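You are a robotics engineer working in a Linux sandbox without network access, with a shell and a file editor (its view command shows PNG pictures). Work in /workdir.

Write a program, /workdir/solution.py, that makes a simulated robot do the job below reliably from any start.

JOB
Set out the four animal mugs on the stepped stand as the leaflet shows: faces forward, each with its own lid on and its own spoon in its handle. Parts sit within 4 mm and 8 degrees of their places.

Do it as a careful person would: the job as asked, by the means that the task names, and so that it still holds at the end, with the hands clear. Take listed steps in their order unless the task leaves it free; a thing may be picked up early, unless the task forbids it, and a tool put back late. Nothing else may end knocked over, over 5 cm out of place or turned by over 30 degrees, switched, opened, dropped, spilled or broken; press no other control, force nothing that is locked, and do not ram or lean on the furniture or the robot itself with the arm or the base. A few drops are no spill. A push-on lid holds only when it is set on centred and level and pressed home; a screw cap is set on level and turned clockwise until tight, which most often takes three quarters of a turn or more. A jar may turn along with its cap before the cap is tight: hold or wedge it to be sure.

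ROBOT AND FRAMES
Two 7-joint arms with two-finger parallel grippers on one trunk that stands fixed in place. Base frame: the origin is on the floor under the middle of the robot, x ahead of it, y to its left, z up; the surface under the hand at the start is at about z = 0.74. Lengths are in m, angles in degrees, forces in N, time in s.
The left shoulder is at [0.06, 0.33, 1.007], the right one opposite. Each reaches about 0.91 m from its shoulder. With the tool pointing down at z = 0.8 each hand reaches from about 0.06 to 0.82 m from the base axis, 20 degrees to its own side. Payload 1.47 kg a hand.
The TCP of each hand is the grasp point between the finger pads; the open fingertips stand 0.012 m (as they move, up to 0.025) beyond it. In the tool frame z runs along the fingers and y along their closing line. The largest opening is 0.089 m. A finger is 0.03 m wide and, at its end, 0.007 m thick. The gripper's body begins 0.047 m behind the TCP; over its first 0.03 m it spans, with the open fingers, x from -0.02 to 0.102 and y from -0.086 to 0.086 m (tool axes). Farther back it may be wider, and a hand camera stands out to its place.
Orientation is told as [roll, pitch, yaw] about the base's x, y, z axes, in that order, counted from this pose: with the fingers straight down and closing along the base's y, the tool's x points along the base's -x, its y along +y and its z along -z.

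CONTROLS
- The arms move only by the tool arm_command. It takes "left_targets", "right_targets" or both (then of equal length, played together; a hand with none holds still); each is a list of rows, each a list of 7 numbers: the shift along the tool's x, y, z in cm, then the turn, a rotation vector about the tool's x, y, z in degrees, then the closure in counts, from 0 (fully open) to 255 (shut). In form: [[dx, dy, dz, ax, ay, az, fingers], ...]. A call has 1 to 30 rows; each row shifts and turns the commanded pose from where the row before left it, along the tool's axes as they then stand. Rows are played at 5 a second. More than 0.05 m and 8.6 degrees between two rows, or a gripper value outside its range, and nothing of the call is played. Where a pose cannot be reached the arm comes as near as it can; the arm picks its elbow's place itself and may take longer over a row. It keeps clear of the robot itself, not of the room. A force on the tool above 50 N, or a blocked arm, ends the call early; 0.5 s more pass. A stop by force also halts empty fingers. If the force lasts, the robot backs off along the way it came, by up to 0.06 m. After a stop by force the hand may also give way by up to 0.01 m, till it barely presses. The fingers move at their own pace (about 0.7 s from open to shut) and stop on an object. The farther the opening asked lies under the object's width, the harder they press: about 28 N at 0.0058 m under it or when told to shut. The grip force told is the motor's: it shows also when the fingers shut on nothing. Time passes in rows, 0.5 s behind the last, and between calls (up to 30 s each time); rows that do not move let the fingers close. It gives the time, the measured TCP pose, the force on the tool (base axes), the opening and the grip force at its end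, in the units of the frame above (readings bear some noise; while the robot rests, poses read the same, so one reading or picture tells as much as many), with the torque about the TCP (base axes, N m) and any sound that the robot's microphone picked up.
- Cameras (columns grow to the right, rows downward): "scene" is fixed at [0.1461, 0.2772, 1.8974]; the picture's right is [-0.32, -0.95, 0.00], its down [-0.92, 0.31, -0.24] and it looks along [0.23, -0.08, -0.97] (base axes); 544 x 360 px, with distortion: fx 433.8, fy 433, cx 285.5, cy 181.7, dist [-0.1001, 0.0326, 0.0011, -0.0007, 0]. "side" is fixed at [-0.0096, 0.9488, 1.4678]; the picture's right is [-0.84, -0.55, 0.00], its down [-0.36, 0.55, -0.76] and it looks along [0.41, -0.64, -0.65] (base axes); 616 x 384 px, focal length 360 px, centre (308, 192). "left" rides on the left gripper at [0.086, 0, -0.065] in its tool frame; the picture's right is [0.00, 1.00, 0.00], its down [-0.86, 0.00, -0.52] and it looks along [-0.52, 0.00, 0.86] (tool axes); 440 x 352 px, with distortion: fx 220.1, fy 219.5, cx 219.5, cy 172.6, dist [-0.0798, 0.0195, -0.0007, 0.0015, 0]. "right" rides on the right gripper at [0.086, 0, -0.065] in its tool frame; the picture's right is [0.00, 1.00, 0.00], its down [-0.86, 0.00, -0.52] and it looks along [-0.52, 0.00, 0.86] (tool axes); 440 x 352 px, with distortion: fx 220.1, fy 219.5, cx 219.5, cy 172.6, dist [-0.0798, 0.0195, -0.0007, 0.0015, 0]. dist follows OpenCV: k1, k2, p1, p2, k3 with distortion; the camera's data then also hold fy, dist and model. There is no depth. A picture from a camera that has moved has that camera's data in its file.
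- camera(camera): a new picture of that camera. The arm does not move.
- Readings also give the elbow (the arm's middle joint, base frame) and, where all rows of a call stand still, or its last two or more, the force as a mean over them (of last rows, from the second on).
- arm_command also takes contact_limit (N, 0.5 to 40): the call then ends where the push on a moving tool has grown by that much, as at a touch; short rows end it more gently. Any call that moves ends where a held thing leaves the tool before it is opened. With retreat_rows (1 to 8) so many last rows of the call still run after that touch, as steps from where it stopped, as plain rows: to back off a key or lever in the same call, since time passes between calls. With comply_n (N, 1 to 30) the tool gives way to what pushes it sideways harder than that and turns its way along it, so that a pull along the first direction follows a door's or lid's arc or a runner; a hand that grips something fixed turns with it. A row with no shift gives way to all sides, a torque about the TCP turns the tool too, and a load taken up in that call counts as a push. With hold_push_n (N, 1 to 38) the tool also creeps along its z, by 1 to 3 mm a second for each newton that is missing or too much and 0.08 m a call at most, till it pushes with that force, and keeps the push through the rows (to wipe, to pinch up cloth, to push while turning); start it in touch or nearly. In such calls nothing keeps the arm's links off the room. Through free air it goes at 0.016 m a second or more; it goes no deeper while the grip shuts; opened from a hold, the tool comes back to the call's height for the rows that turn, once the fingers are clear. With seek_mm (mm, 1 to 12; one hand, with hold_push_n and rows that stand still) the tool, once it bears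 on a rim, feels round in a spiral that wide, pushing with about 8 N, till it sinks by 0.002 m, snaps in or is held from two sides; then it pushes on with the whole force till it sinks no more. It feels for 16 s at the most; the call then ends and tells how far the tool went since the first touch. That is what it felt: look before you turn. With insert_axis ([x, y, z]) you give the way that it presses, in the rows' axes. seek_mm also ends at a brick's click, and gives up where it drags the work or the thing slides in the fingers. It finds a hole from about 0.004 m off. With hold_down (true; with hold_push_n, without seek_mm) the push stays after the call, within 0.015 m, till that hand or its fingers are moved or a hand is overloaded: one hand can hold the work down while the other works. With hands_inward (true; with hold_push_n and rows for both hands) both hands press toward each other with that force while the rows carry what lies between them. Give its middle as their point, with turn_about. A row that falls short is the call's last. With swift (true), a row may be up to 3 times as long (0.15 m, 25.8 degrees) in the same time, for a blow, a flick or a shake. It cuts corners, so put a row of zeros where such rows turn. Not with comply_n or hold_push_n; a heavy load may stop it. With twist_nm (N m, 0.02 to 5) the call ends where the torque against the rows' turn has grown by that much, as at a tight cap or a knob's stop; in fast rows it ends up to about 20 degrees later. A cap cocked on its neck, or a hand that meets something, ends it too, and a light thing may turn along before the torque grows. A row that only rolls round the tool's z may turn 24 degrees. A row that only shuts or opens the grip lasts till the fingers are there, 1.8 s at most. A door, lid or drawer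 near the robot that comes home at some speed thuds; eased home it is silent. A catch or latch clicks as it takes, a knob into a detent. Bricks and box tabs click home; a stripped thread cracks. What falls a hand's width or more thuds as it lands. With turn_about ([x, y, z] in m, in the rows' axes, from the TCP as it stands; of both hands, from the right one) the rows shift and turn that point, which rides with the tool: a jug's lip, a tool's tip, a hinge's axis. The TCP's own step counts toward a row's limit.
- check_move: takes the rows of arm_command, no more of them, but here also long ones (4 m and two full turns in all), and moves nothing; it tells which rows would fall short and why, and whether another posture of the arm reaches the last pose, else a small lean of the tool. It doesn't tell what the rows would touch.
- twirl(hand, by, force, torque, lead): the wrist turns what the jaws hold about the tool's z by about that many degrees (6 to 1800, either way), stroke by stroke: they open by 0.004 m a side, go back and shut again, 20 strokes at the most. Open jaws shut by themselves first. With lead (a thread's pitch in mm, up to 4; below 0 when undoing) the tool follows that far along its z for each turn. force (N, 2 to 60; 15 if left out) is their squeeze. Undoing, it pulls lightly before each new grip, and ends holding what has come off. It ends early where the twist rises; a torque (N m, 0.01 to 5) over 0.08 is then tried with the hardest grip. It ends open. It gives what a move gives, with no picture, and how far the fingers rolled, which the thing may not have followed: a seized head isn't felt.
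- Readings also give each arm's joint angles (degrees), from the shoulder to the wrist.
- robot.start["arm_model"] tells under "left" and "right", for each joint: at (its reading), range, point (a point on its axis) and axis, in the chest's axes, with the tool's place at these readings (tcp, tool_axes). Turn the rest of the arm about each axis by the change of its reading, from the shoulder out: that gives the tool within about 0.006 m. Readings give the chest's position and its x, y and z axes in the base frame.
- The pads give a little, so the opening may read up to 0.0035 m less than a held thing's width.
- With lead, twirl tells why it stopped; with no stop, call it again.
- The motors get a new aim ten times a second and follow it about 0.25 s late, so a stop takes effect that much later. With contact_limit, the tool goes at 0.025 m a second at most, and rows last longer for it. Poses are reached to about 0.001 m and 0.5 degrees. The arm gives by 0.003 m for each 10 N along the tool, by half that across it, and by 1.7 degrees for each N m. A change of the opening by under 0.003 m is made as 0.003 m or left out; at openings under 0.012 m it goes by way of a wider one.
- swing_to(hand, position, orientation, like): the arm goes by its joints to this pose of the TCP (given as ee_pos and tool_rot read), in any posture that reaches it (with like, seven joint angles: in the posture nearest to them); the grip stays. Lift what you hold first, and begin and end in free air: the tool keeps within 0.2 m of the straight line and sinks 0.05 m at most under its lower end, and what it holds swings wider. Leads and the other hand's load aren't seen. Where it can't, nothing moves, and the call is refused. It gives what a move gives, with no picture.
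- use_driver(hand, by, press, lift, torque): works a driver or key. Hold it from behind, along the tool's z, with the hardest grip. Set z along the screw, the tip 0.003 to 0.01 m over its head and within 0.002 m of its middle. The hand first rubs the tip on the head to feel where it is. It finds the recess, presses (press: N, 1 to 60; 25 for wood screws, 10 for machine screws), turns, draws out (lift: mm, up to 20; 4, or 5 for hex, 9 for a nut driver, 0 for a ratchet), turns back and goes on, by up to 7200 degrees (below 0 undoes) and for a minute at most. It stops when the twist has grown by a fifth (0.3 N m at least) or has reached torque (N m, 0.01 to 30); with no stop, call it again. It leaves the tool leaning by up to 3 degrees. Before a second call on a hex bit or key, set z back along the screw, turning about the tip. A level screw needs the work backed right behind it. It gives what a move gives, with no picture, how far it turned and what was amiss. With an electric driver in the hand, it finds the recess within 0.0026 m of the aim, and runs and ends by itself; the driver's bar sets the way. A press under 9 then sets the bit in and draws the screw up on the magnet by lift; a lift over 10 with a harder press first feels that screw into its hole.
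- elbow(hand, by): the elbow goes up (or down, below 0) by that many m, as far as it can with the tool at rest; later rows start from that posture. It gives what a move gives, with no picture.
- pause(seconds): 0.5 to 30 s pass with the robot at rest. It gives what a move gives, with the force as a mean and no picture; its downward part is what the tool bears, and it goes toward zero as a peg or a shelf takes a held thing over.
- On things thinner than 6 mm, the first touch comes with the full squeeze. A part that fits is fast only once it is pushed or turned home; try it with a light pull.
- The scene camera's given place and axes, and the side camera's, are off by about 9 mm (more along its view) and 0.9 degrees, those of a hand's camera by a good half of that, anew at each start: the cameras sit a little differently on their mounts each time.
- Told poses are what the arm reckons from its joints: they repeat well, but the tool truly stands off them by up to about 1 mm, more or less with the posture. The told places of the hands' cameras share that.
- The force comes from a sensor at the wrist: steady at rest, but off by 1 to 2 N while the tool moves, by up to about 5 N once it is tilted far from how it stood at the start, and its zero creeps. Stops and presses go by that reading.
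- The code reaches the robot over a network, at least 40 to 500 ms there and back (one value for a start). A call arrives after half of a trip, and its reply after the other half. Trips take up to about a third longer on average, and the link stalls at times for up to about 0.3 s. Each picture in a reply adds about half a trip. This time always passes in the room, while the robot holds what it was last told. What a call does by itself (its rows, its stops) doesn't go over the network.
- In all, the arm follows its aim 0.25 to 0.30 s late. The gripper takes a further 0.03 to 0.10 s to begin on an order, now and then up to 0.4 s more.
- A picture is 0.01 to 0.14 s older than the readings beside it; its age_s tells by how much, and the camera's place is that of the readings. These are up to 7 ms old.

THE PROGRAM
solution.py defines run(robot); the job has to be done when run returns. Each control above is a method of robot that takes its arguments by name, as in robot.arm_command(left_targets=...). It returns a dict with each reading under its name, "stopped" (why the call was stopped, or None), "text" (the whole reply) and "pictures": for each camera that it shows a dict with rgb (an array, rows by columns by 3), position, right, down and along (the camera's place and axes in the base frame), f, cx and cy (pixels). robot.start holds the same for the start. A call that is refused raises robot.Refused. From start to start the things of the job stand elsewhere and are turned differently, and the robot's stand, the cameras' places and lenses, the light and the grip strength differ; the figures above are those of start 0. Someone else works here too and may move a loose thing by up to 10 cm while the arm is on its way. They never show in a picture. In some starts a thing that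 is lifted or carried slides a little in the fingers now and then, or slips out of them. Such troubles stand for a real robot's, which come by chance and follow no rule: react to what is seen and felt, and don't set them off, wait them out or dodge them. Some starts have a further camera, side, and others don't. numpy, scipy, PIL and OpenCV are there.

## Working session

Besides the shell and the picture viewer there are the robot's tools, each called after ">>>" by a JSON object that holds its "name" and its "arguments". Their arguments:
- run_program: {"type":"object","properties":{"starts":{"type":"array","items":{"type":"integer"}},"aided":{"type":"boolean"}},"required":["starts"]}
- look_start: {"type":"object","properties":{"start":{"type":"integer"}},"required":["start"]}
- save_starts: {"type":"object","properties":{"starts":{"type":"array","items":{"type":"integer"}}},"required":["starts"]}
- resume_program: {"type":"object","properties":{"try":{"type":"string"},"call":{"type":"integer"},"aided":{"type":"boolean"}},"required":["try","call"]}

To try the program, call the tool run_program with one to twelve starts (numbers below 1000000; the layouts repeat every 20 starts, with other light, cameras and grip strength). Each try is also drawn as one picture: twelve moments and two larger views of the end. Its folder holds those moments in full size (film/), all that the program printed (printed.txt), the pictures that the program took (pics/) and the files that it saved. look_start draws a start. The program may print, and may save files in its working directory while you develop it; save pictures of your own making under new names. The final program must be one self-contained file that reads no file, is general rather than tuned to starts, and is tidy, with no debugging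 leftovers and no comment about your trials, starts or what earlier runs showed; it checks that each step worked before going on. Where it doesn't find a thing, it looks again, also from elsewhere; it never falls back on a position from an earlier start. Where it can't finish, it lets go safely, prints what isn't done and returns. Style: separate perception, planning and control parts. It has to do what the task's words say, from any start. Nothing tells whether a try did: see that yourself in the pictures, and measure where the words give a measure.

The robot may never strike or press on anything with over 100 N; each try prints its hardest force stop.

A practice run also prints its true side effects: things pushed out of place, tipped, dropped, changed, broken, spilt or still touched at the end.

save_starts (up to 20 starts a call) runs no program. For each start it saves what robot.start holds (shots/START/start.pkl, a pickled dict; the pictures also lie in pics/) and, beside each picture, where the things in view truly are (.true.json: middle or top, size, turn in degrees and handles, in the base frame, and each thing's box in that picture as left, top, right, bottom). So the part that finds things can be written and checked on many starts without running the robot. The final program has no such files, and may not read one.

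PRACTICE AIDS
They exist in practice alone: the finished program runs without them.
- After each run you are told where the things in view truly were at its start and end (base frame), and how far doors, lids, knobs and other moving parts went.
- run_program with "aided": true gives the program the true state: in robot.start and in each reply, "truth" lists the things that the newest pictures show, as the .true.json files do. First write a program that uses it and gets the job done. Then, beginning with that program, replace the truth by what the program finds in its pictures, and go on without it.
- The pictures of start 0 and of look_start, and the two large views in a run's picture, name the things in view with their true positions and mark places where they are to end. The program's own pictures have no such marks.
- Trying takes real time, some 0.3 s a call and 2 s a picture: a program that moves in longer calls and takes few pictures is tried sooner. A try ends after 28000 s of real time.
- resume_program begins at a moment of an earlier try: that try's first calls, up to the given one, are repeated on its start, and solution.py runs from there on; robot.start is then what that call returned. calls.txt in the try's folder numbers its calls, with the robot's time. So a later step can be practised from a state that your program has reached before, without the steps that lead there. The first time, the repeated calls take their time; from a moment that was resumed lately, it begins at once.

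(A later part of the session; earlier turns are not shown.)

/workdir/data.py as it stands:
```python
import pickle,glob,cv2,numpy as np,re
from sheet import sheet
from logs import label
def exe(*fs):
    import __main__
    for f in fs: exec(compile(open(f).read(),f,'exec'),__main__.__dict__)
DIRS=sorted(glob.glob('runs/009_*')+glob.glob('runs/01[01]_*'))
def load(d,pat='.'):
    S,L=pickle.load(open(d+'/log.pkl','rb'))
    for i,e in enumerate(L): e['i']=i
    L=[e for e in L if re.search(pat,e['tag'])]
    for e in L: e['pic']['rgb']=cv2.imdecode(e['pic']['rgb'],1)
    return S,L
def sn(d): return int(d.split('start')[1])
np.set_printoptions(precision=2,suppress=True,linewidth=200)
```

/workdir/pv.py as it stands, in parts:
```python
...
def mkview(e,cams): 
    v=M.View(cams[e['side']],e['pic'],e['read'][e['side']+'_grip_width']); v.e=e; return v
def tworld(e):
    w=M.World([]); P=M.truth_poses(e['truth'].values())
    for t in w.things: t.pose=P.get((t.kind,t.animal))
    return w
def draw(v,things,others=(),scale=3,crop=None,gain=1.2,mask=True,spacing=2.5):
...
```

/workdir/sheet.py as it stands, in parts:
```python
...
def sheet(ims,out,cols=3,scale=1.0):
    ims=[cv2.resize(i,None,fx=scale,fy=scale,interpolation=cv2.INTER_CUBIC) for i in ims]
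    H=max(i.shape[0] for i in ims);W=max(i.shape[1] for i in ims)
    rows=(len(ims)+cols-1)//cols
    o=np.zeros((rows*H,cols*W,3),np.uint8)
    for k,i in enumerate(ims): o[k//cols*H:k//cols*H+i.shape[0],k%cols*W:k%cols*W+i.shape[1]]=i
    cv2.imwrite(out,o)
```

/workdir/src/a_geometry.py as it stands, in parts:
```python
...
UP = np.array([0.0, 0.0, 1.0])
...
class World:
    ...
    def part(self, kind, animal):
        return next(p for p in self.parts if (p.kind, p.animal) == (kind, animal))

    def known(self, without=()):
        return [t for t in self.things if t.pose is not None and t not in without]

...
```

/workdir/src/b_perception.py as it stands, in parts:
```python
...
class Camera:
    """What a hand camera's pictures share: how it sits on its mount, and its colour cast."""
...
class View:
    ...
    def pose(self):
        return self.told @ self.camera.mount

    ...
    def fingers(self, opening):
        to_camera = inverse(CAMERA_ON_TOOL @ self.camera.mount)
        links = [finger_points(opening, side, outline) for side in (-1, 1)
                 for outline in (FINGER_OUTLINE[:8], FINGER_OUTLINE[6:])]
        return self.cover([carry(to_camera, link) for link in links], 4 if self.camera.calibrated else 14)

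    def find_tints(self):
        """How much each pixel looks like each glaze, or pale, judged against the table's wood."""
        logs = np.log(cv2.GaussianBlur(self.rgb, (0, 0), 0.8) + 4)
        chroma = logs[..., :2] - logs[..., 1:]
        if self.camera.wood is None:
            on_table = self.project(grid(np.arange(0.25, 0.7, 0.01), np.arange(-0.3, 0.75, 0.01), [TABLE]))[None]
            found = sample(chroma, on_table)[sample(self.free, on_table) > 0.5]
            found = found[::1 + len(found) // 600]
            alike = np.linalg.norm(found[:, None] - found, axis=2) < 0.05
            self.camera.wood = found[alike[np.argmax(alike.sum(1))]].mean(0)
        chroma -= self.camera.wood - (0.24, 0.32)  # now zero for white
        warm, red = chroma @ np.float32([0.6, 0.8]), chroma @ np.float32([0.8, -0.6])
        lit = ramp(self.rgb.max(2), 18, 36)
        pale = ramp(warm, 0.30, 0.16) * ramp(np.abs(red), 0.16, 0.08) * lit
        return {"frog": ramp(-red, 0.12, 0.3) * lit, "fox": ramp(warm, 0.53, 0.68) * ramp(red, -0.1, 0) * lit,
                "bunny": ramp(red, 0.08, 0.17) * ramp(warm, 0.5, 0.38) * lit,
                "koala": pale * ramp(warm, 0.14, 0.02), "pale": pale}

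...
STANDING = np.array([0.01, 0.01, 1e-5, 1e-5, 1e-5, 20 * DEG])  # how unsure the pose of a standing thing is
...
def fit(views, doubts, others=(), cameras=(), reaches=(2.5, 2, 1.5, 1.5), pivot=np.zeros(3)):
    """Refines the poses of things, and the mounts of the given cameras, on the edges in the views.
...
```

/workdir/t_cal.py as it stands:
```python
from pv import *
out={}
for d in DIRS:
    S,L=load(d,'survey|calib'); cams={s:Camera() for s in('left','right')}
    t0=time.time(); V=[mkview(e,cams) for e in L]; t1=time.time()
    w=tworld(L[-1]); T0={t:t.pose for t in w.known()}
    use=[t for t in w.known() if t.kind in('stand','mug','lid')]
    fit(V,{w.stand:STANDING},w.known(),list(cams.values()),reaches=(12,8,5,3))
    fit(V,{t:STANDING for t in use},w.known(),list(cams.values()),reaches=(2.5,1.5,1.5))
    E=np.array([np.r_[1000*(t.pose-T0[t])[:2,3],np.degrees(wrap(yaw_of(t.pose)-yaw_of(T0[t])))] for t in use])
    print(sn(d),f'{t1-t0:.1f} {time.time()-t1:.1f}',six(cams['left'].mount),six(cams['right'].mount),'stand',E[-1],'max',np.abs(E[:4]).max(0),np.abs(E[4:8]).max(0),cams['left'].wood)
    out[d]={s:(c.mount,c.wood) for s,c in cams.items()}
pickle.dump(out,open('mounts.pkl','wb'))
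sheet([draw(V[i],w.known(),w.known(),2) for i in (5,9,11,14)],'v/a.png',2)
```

View /workdir/v/a.png

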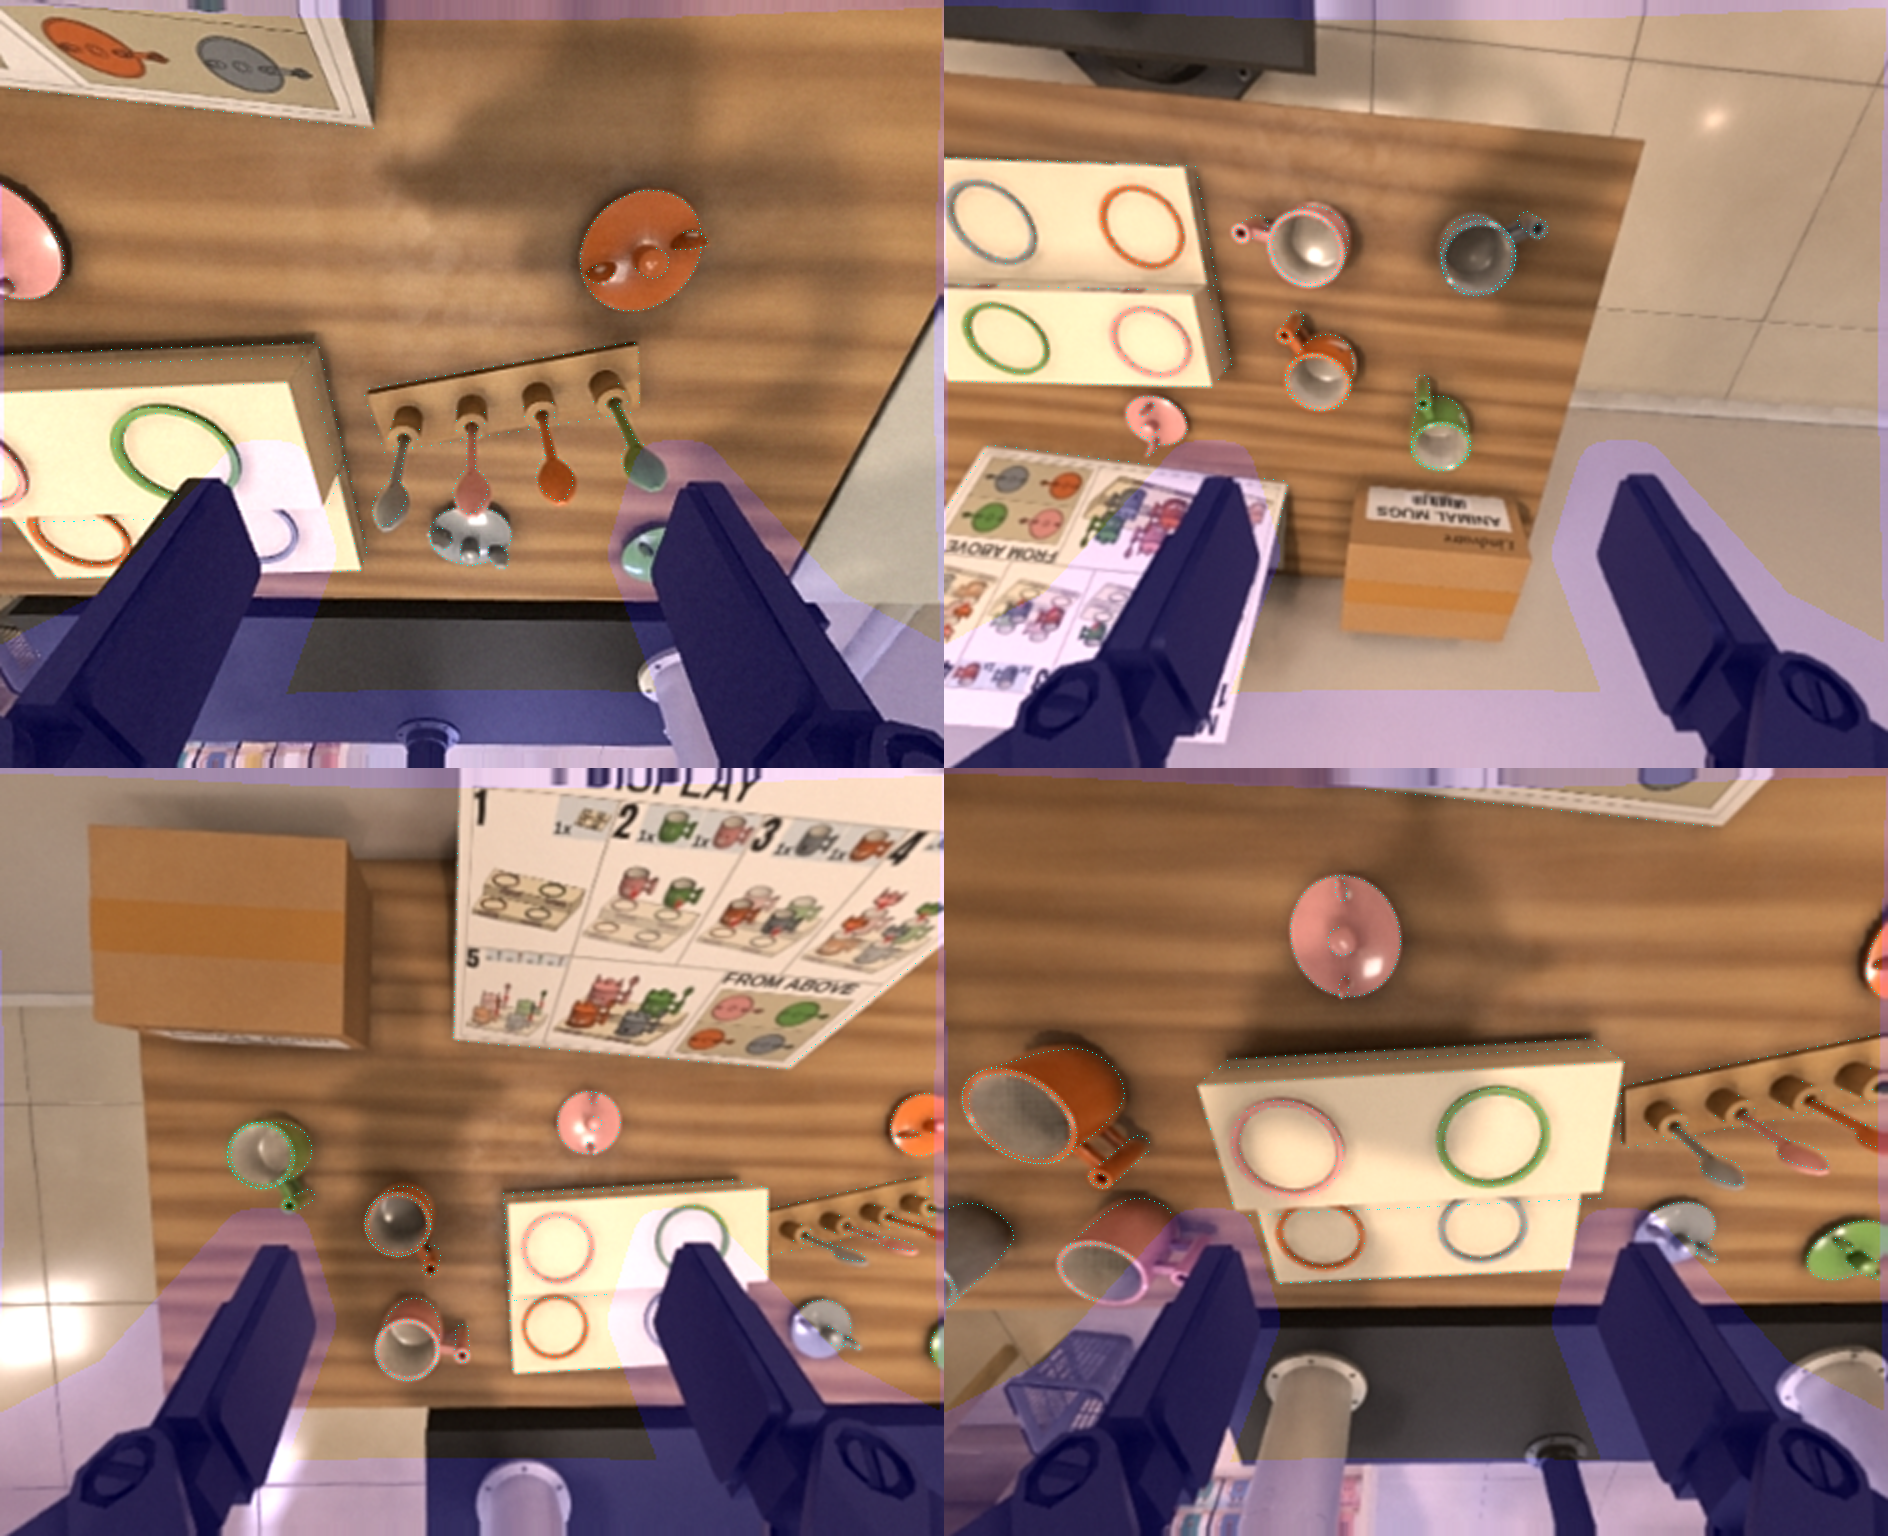

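```bash
cd /workdir && python - <<'E'
p='/workdir/src/b_perception.py'; s=open(p).read()
s=s.replace("""            found = found[::1 + len(found) // 600]
""","""            found = found[found.sum(1) > np.percentile(found.sum(1), 40)]
            found = found[::1 + len(found) // 600]
""")
s=s.replace("4 if self.camera.calibrated else 14","4 if self.camera.calibrated else 18")
open(p,'w').write(s)
E
cat >> pv.py <<'E'
def cams_of(d):
    m=pickle.load(open('mounts.pkl','rb'))[d]; cams={}
    for s,(mount,wood) in m.items():
        c=cams[s]=M.Camera(); c.mount=mount; c.wood=wood; c.calibrated=True
    return cams
def part_of(w,e): a,k=e['tag'].split('_')[:2]; return w.part(k,a)
E
python t_cal.py | awk '{print $1,$(NF-1),$NF}' | tr '\n' ' '
cat > t_v.py <<'E'
from pv import *
ims=[]
for d in DIRS[:4]:
    S,L=load(d,sys.argv[1]); cams=cams_of(d)
    for e in L[:int(sys.argv[2])]:
        v=mkview(e,cams); w=tworld(e); p=part_of(w,e)
        fit([v],{p:STANDING},w.known())
        ims.append(draw(v,[p],w.known(),4,(p.pose[:3,3]+float(sys.argv[3])*UP,int(sys.argv[4])),gain=1.4,spacing=4))
sheet(ims[:int(sys.argv[6])],'v/a.png',int(sys.argv[5]))
E
python t_v.py 'mug_at' 1 0.045 115 2 4
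```

```text
0 [0.3 0.45] 10 0.4 ] 12 0.4 ] 15 [0.37 0.47] 5 [0.32 0.42] 101 [0.25 0.43] 102 [0.3 0.44] 103 [0.32 0.44] 104 [0.28 0.41] 106 [0.33 0.44] 107 [0.29 0.41] 108 [0.31 0.47] 109 [0.32 0.46] 111 [0.33 0.47] 113 [0.33 0.39] 116 [0.29 0.41] 118 [0.37 0.45] 
```

View /workdir/v/a.png

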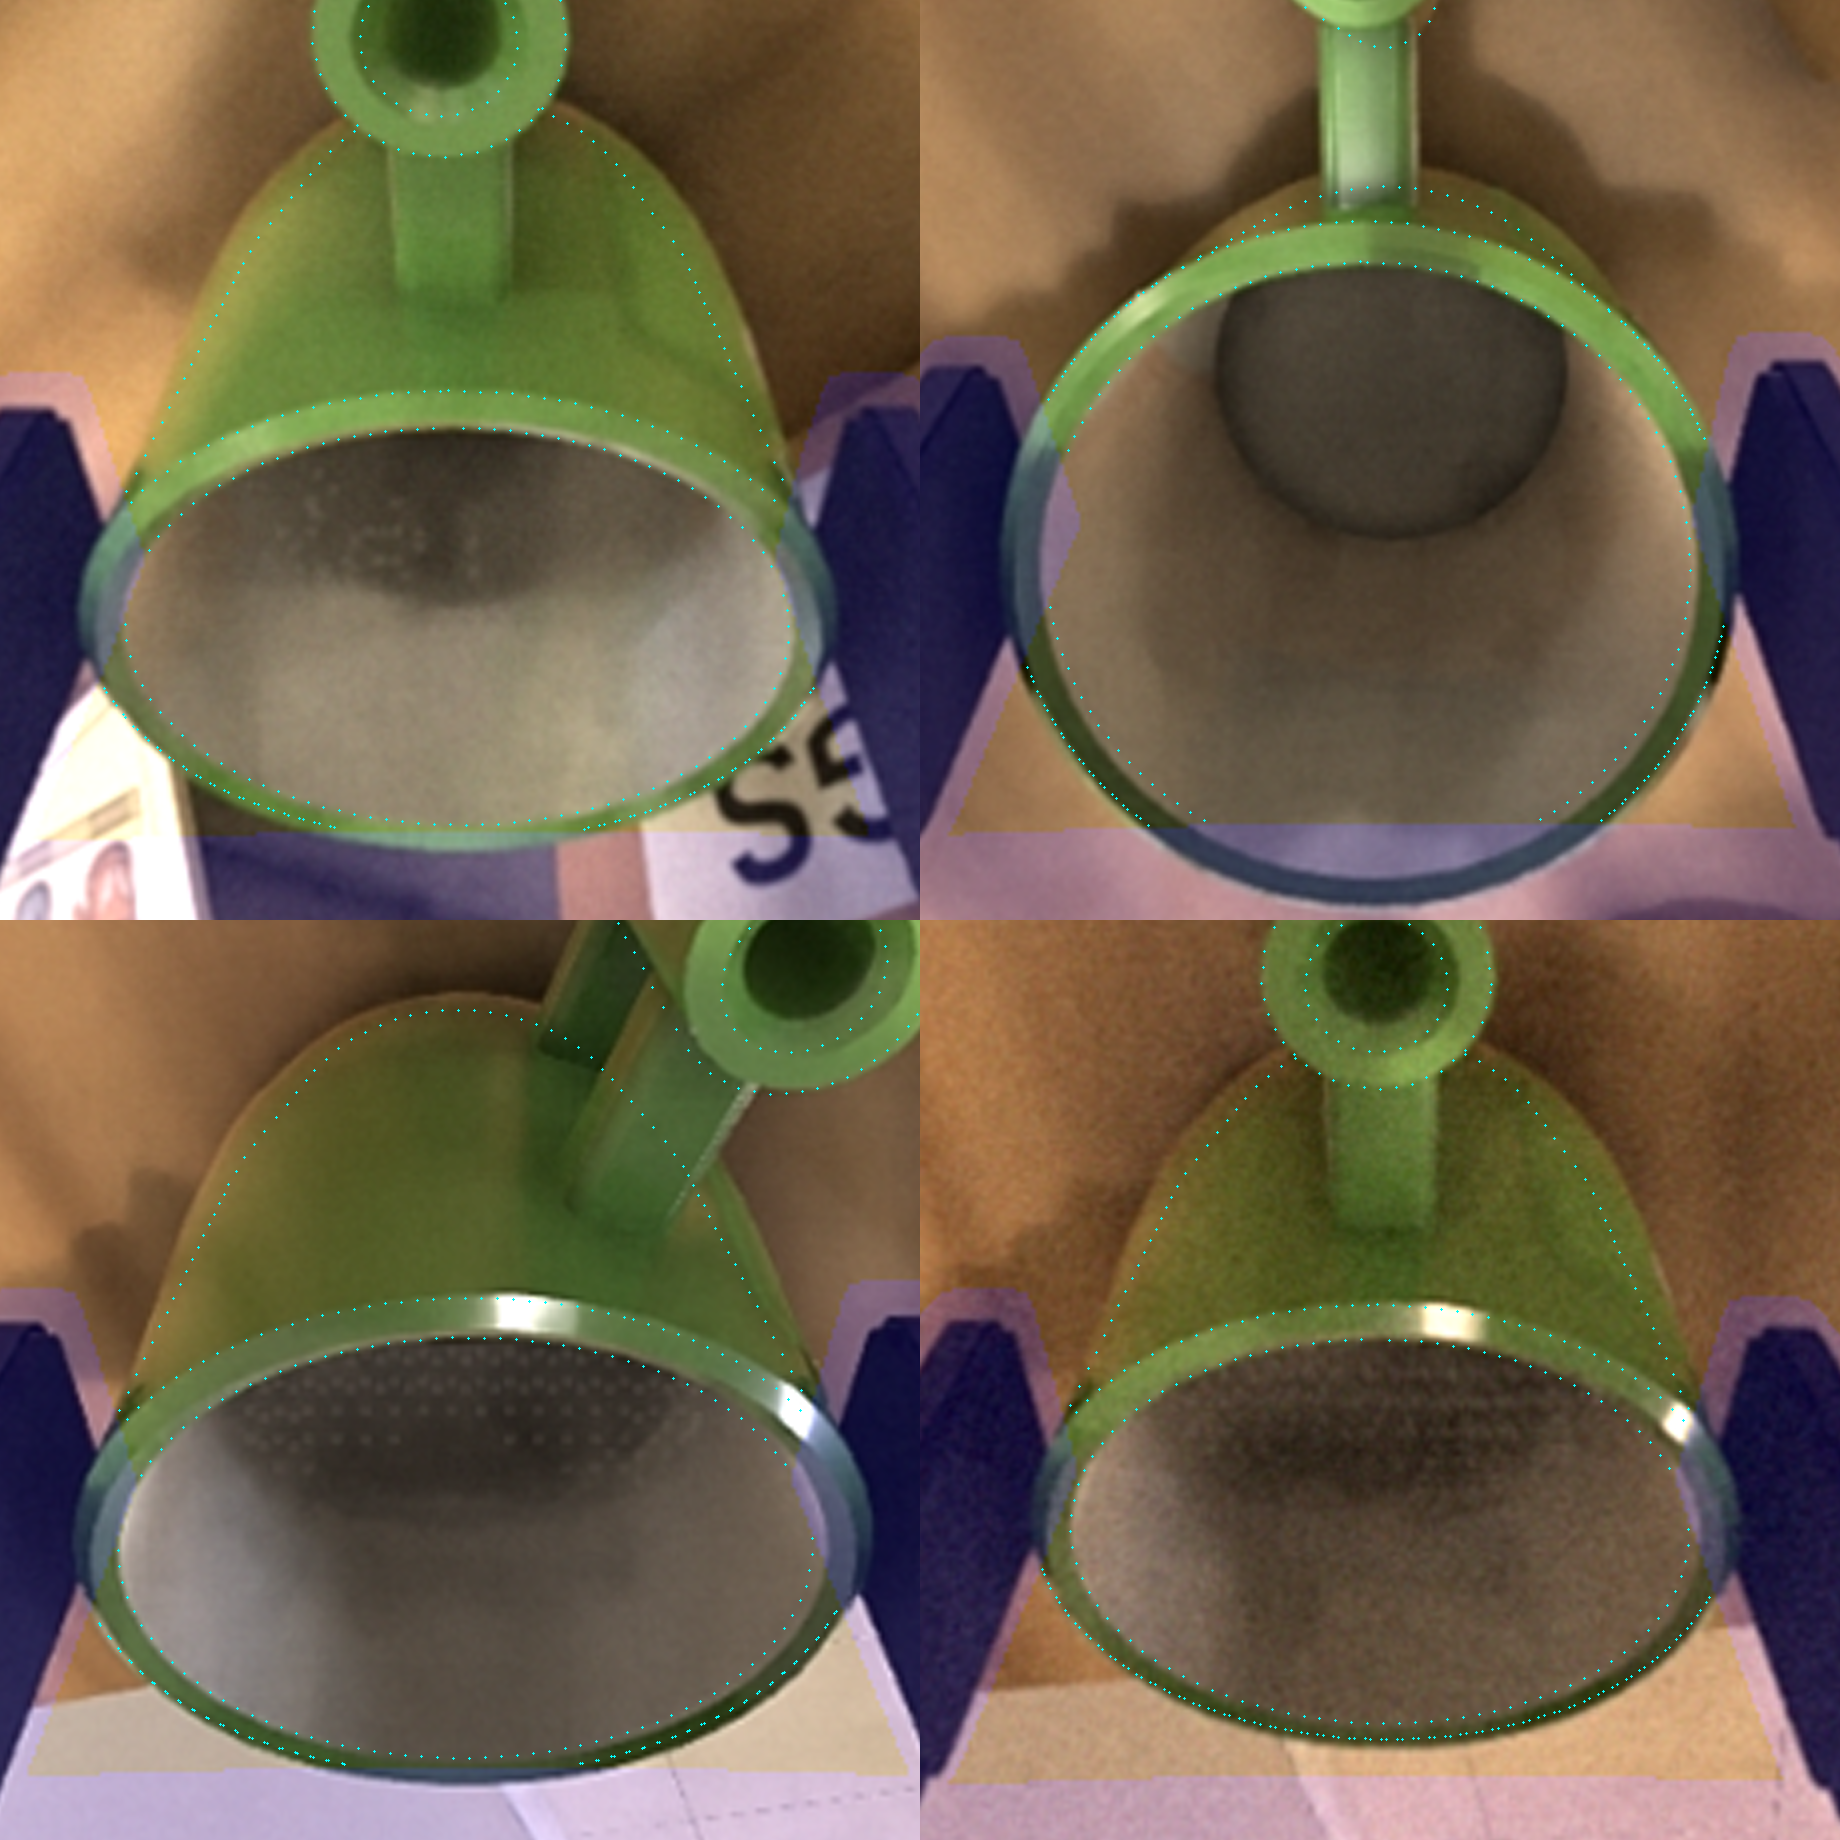

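```bash
cd /workdir && python t_v.py 'lid_(study|pre)' 12 0.018 50 5 20
```

```text
(no output)
```

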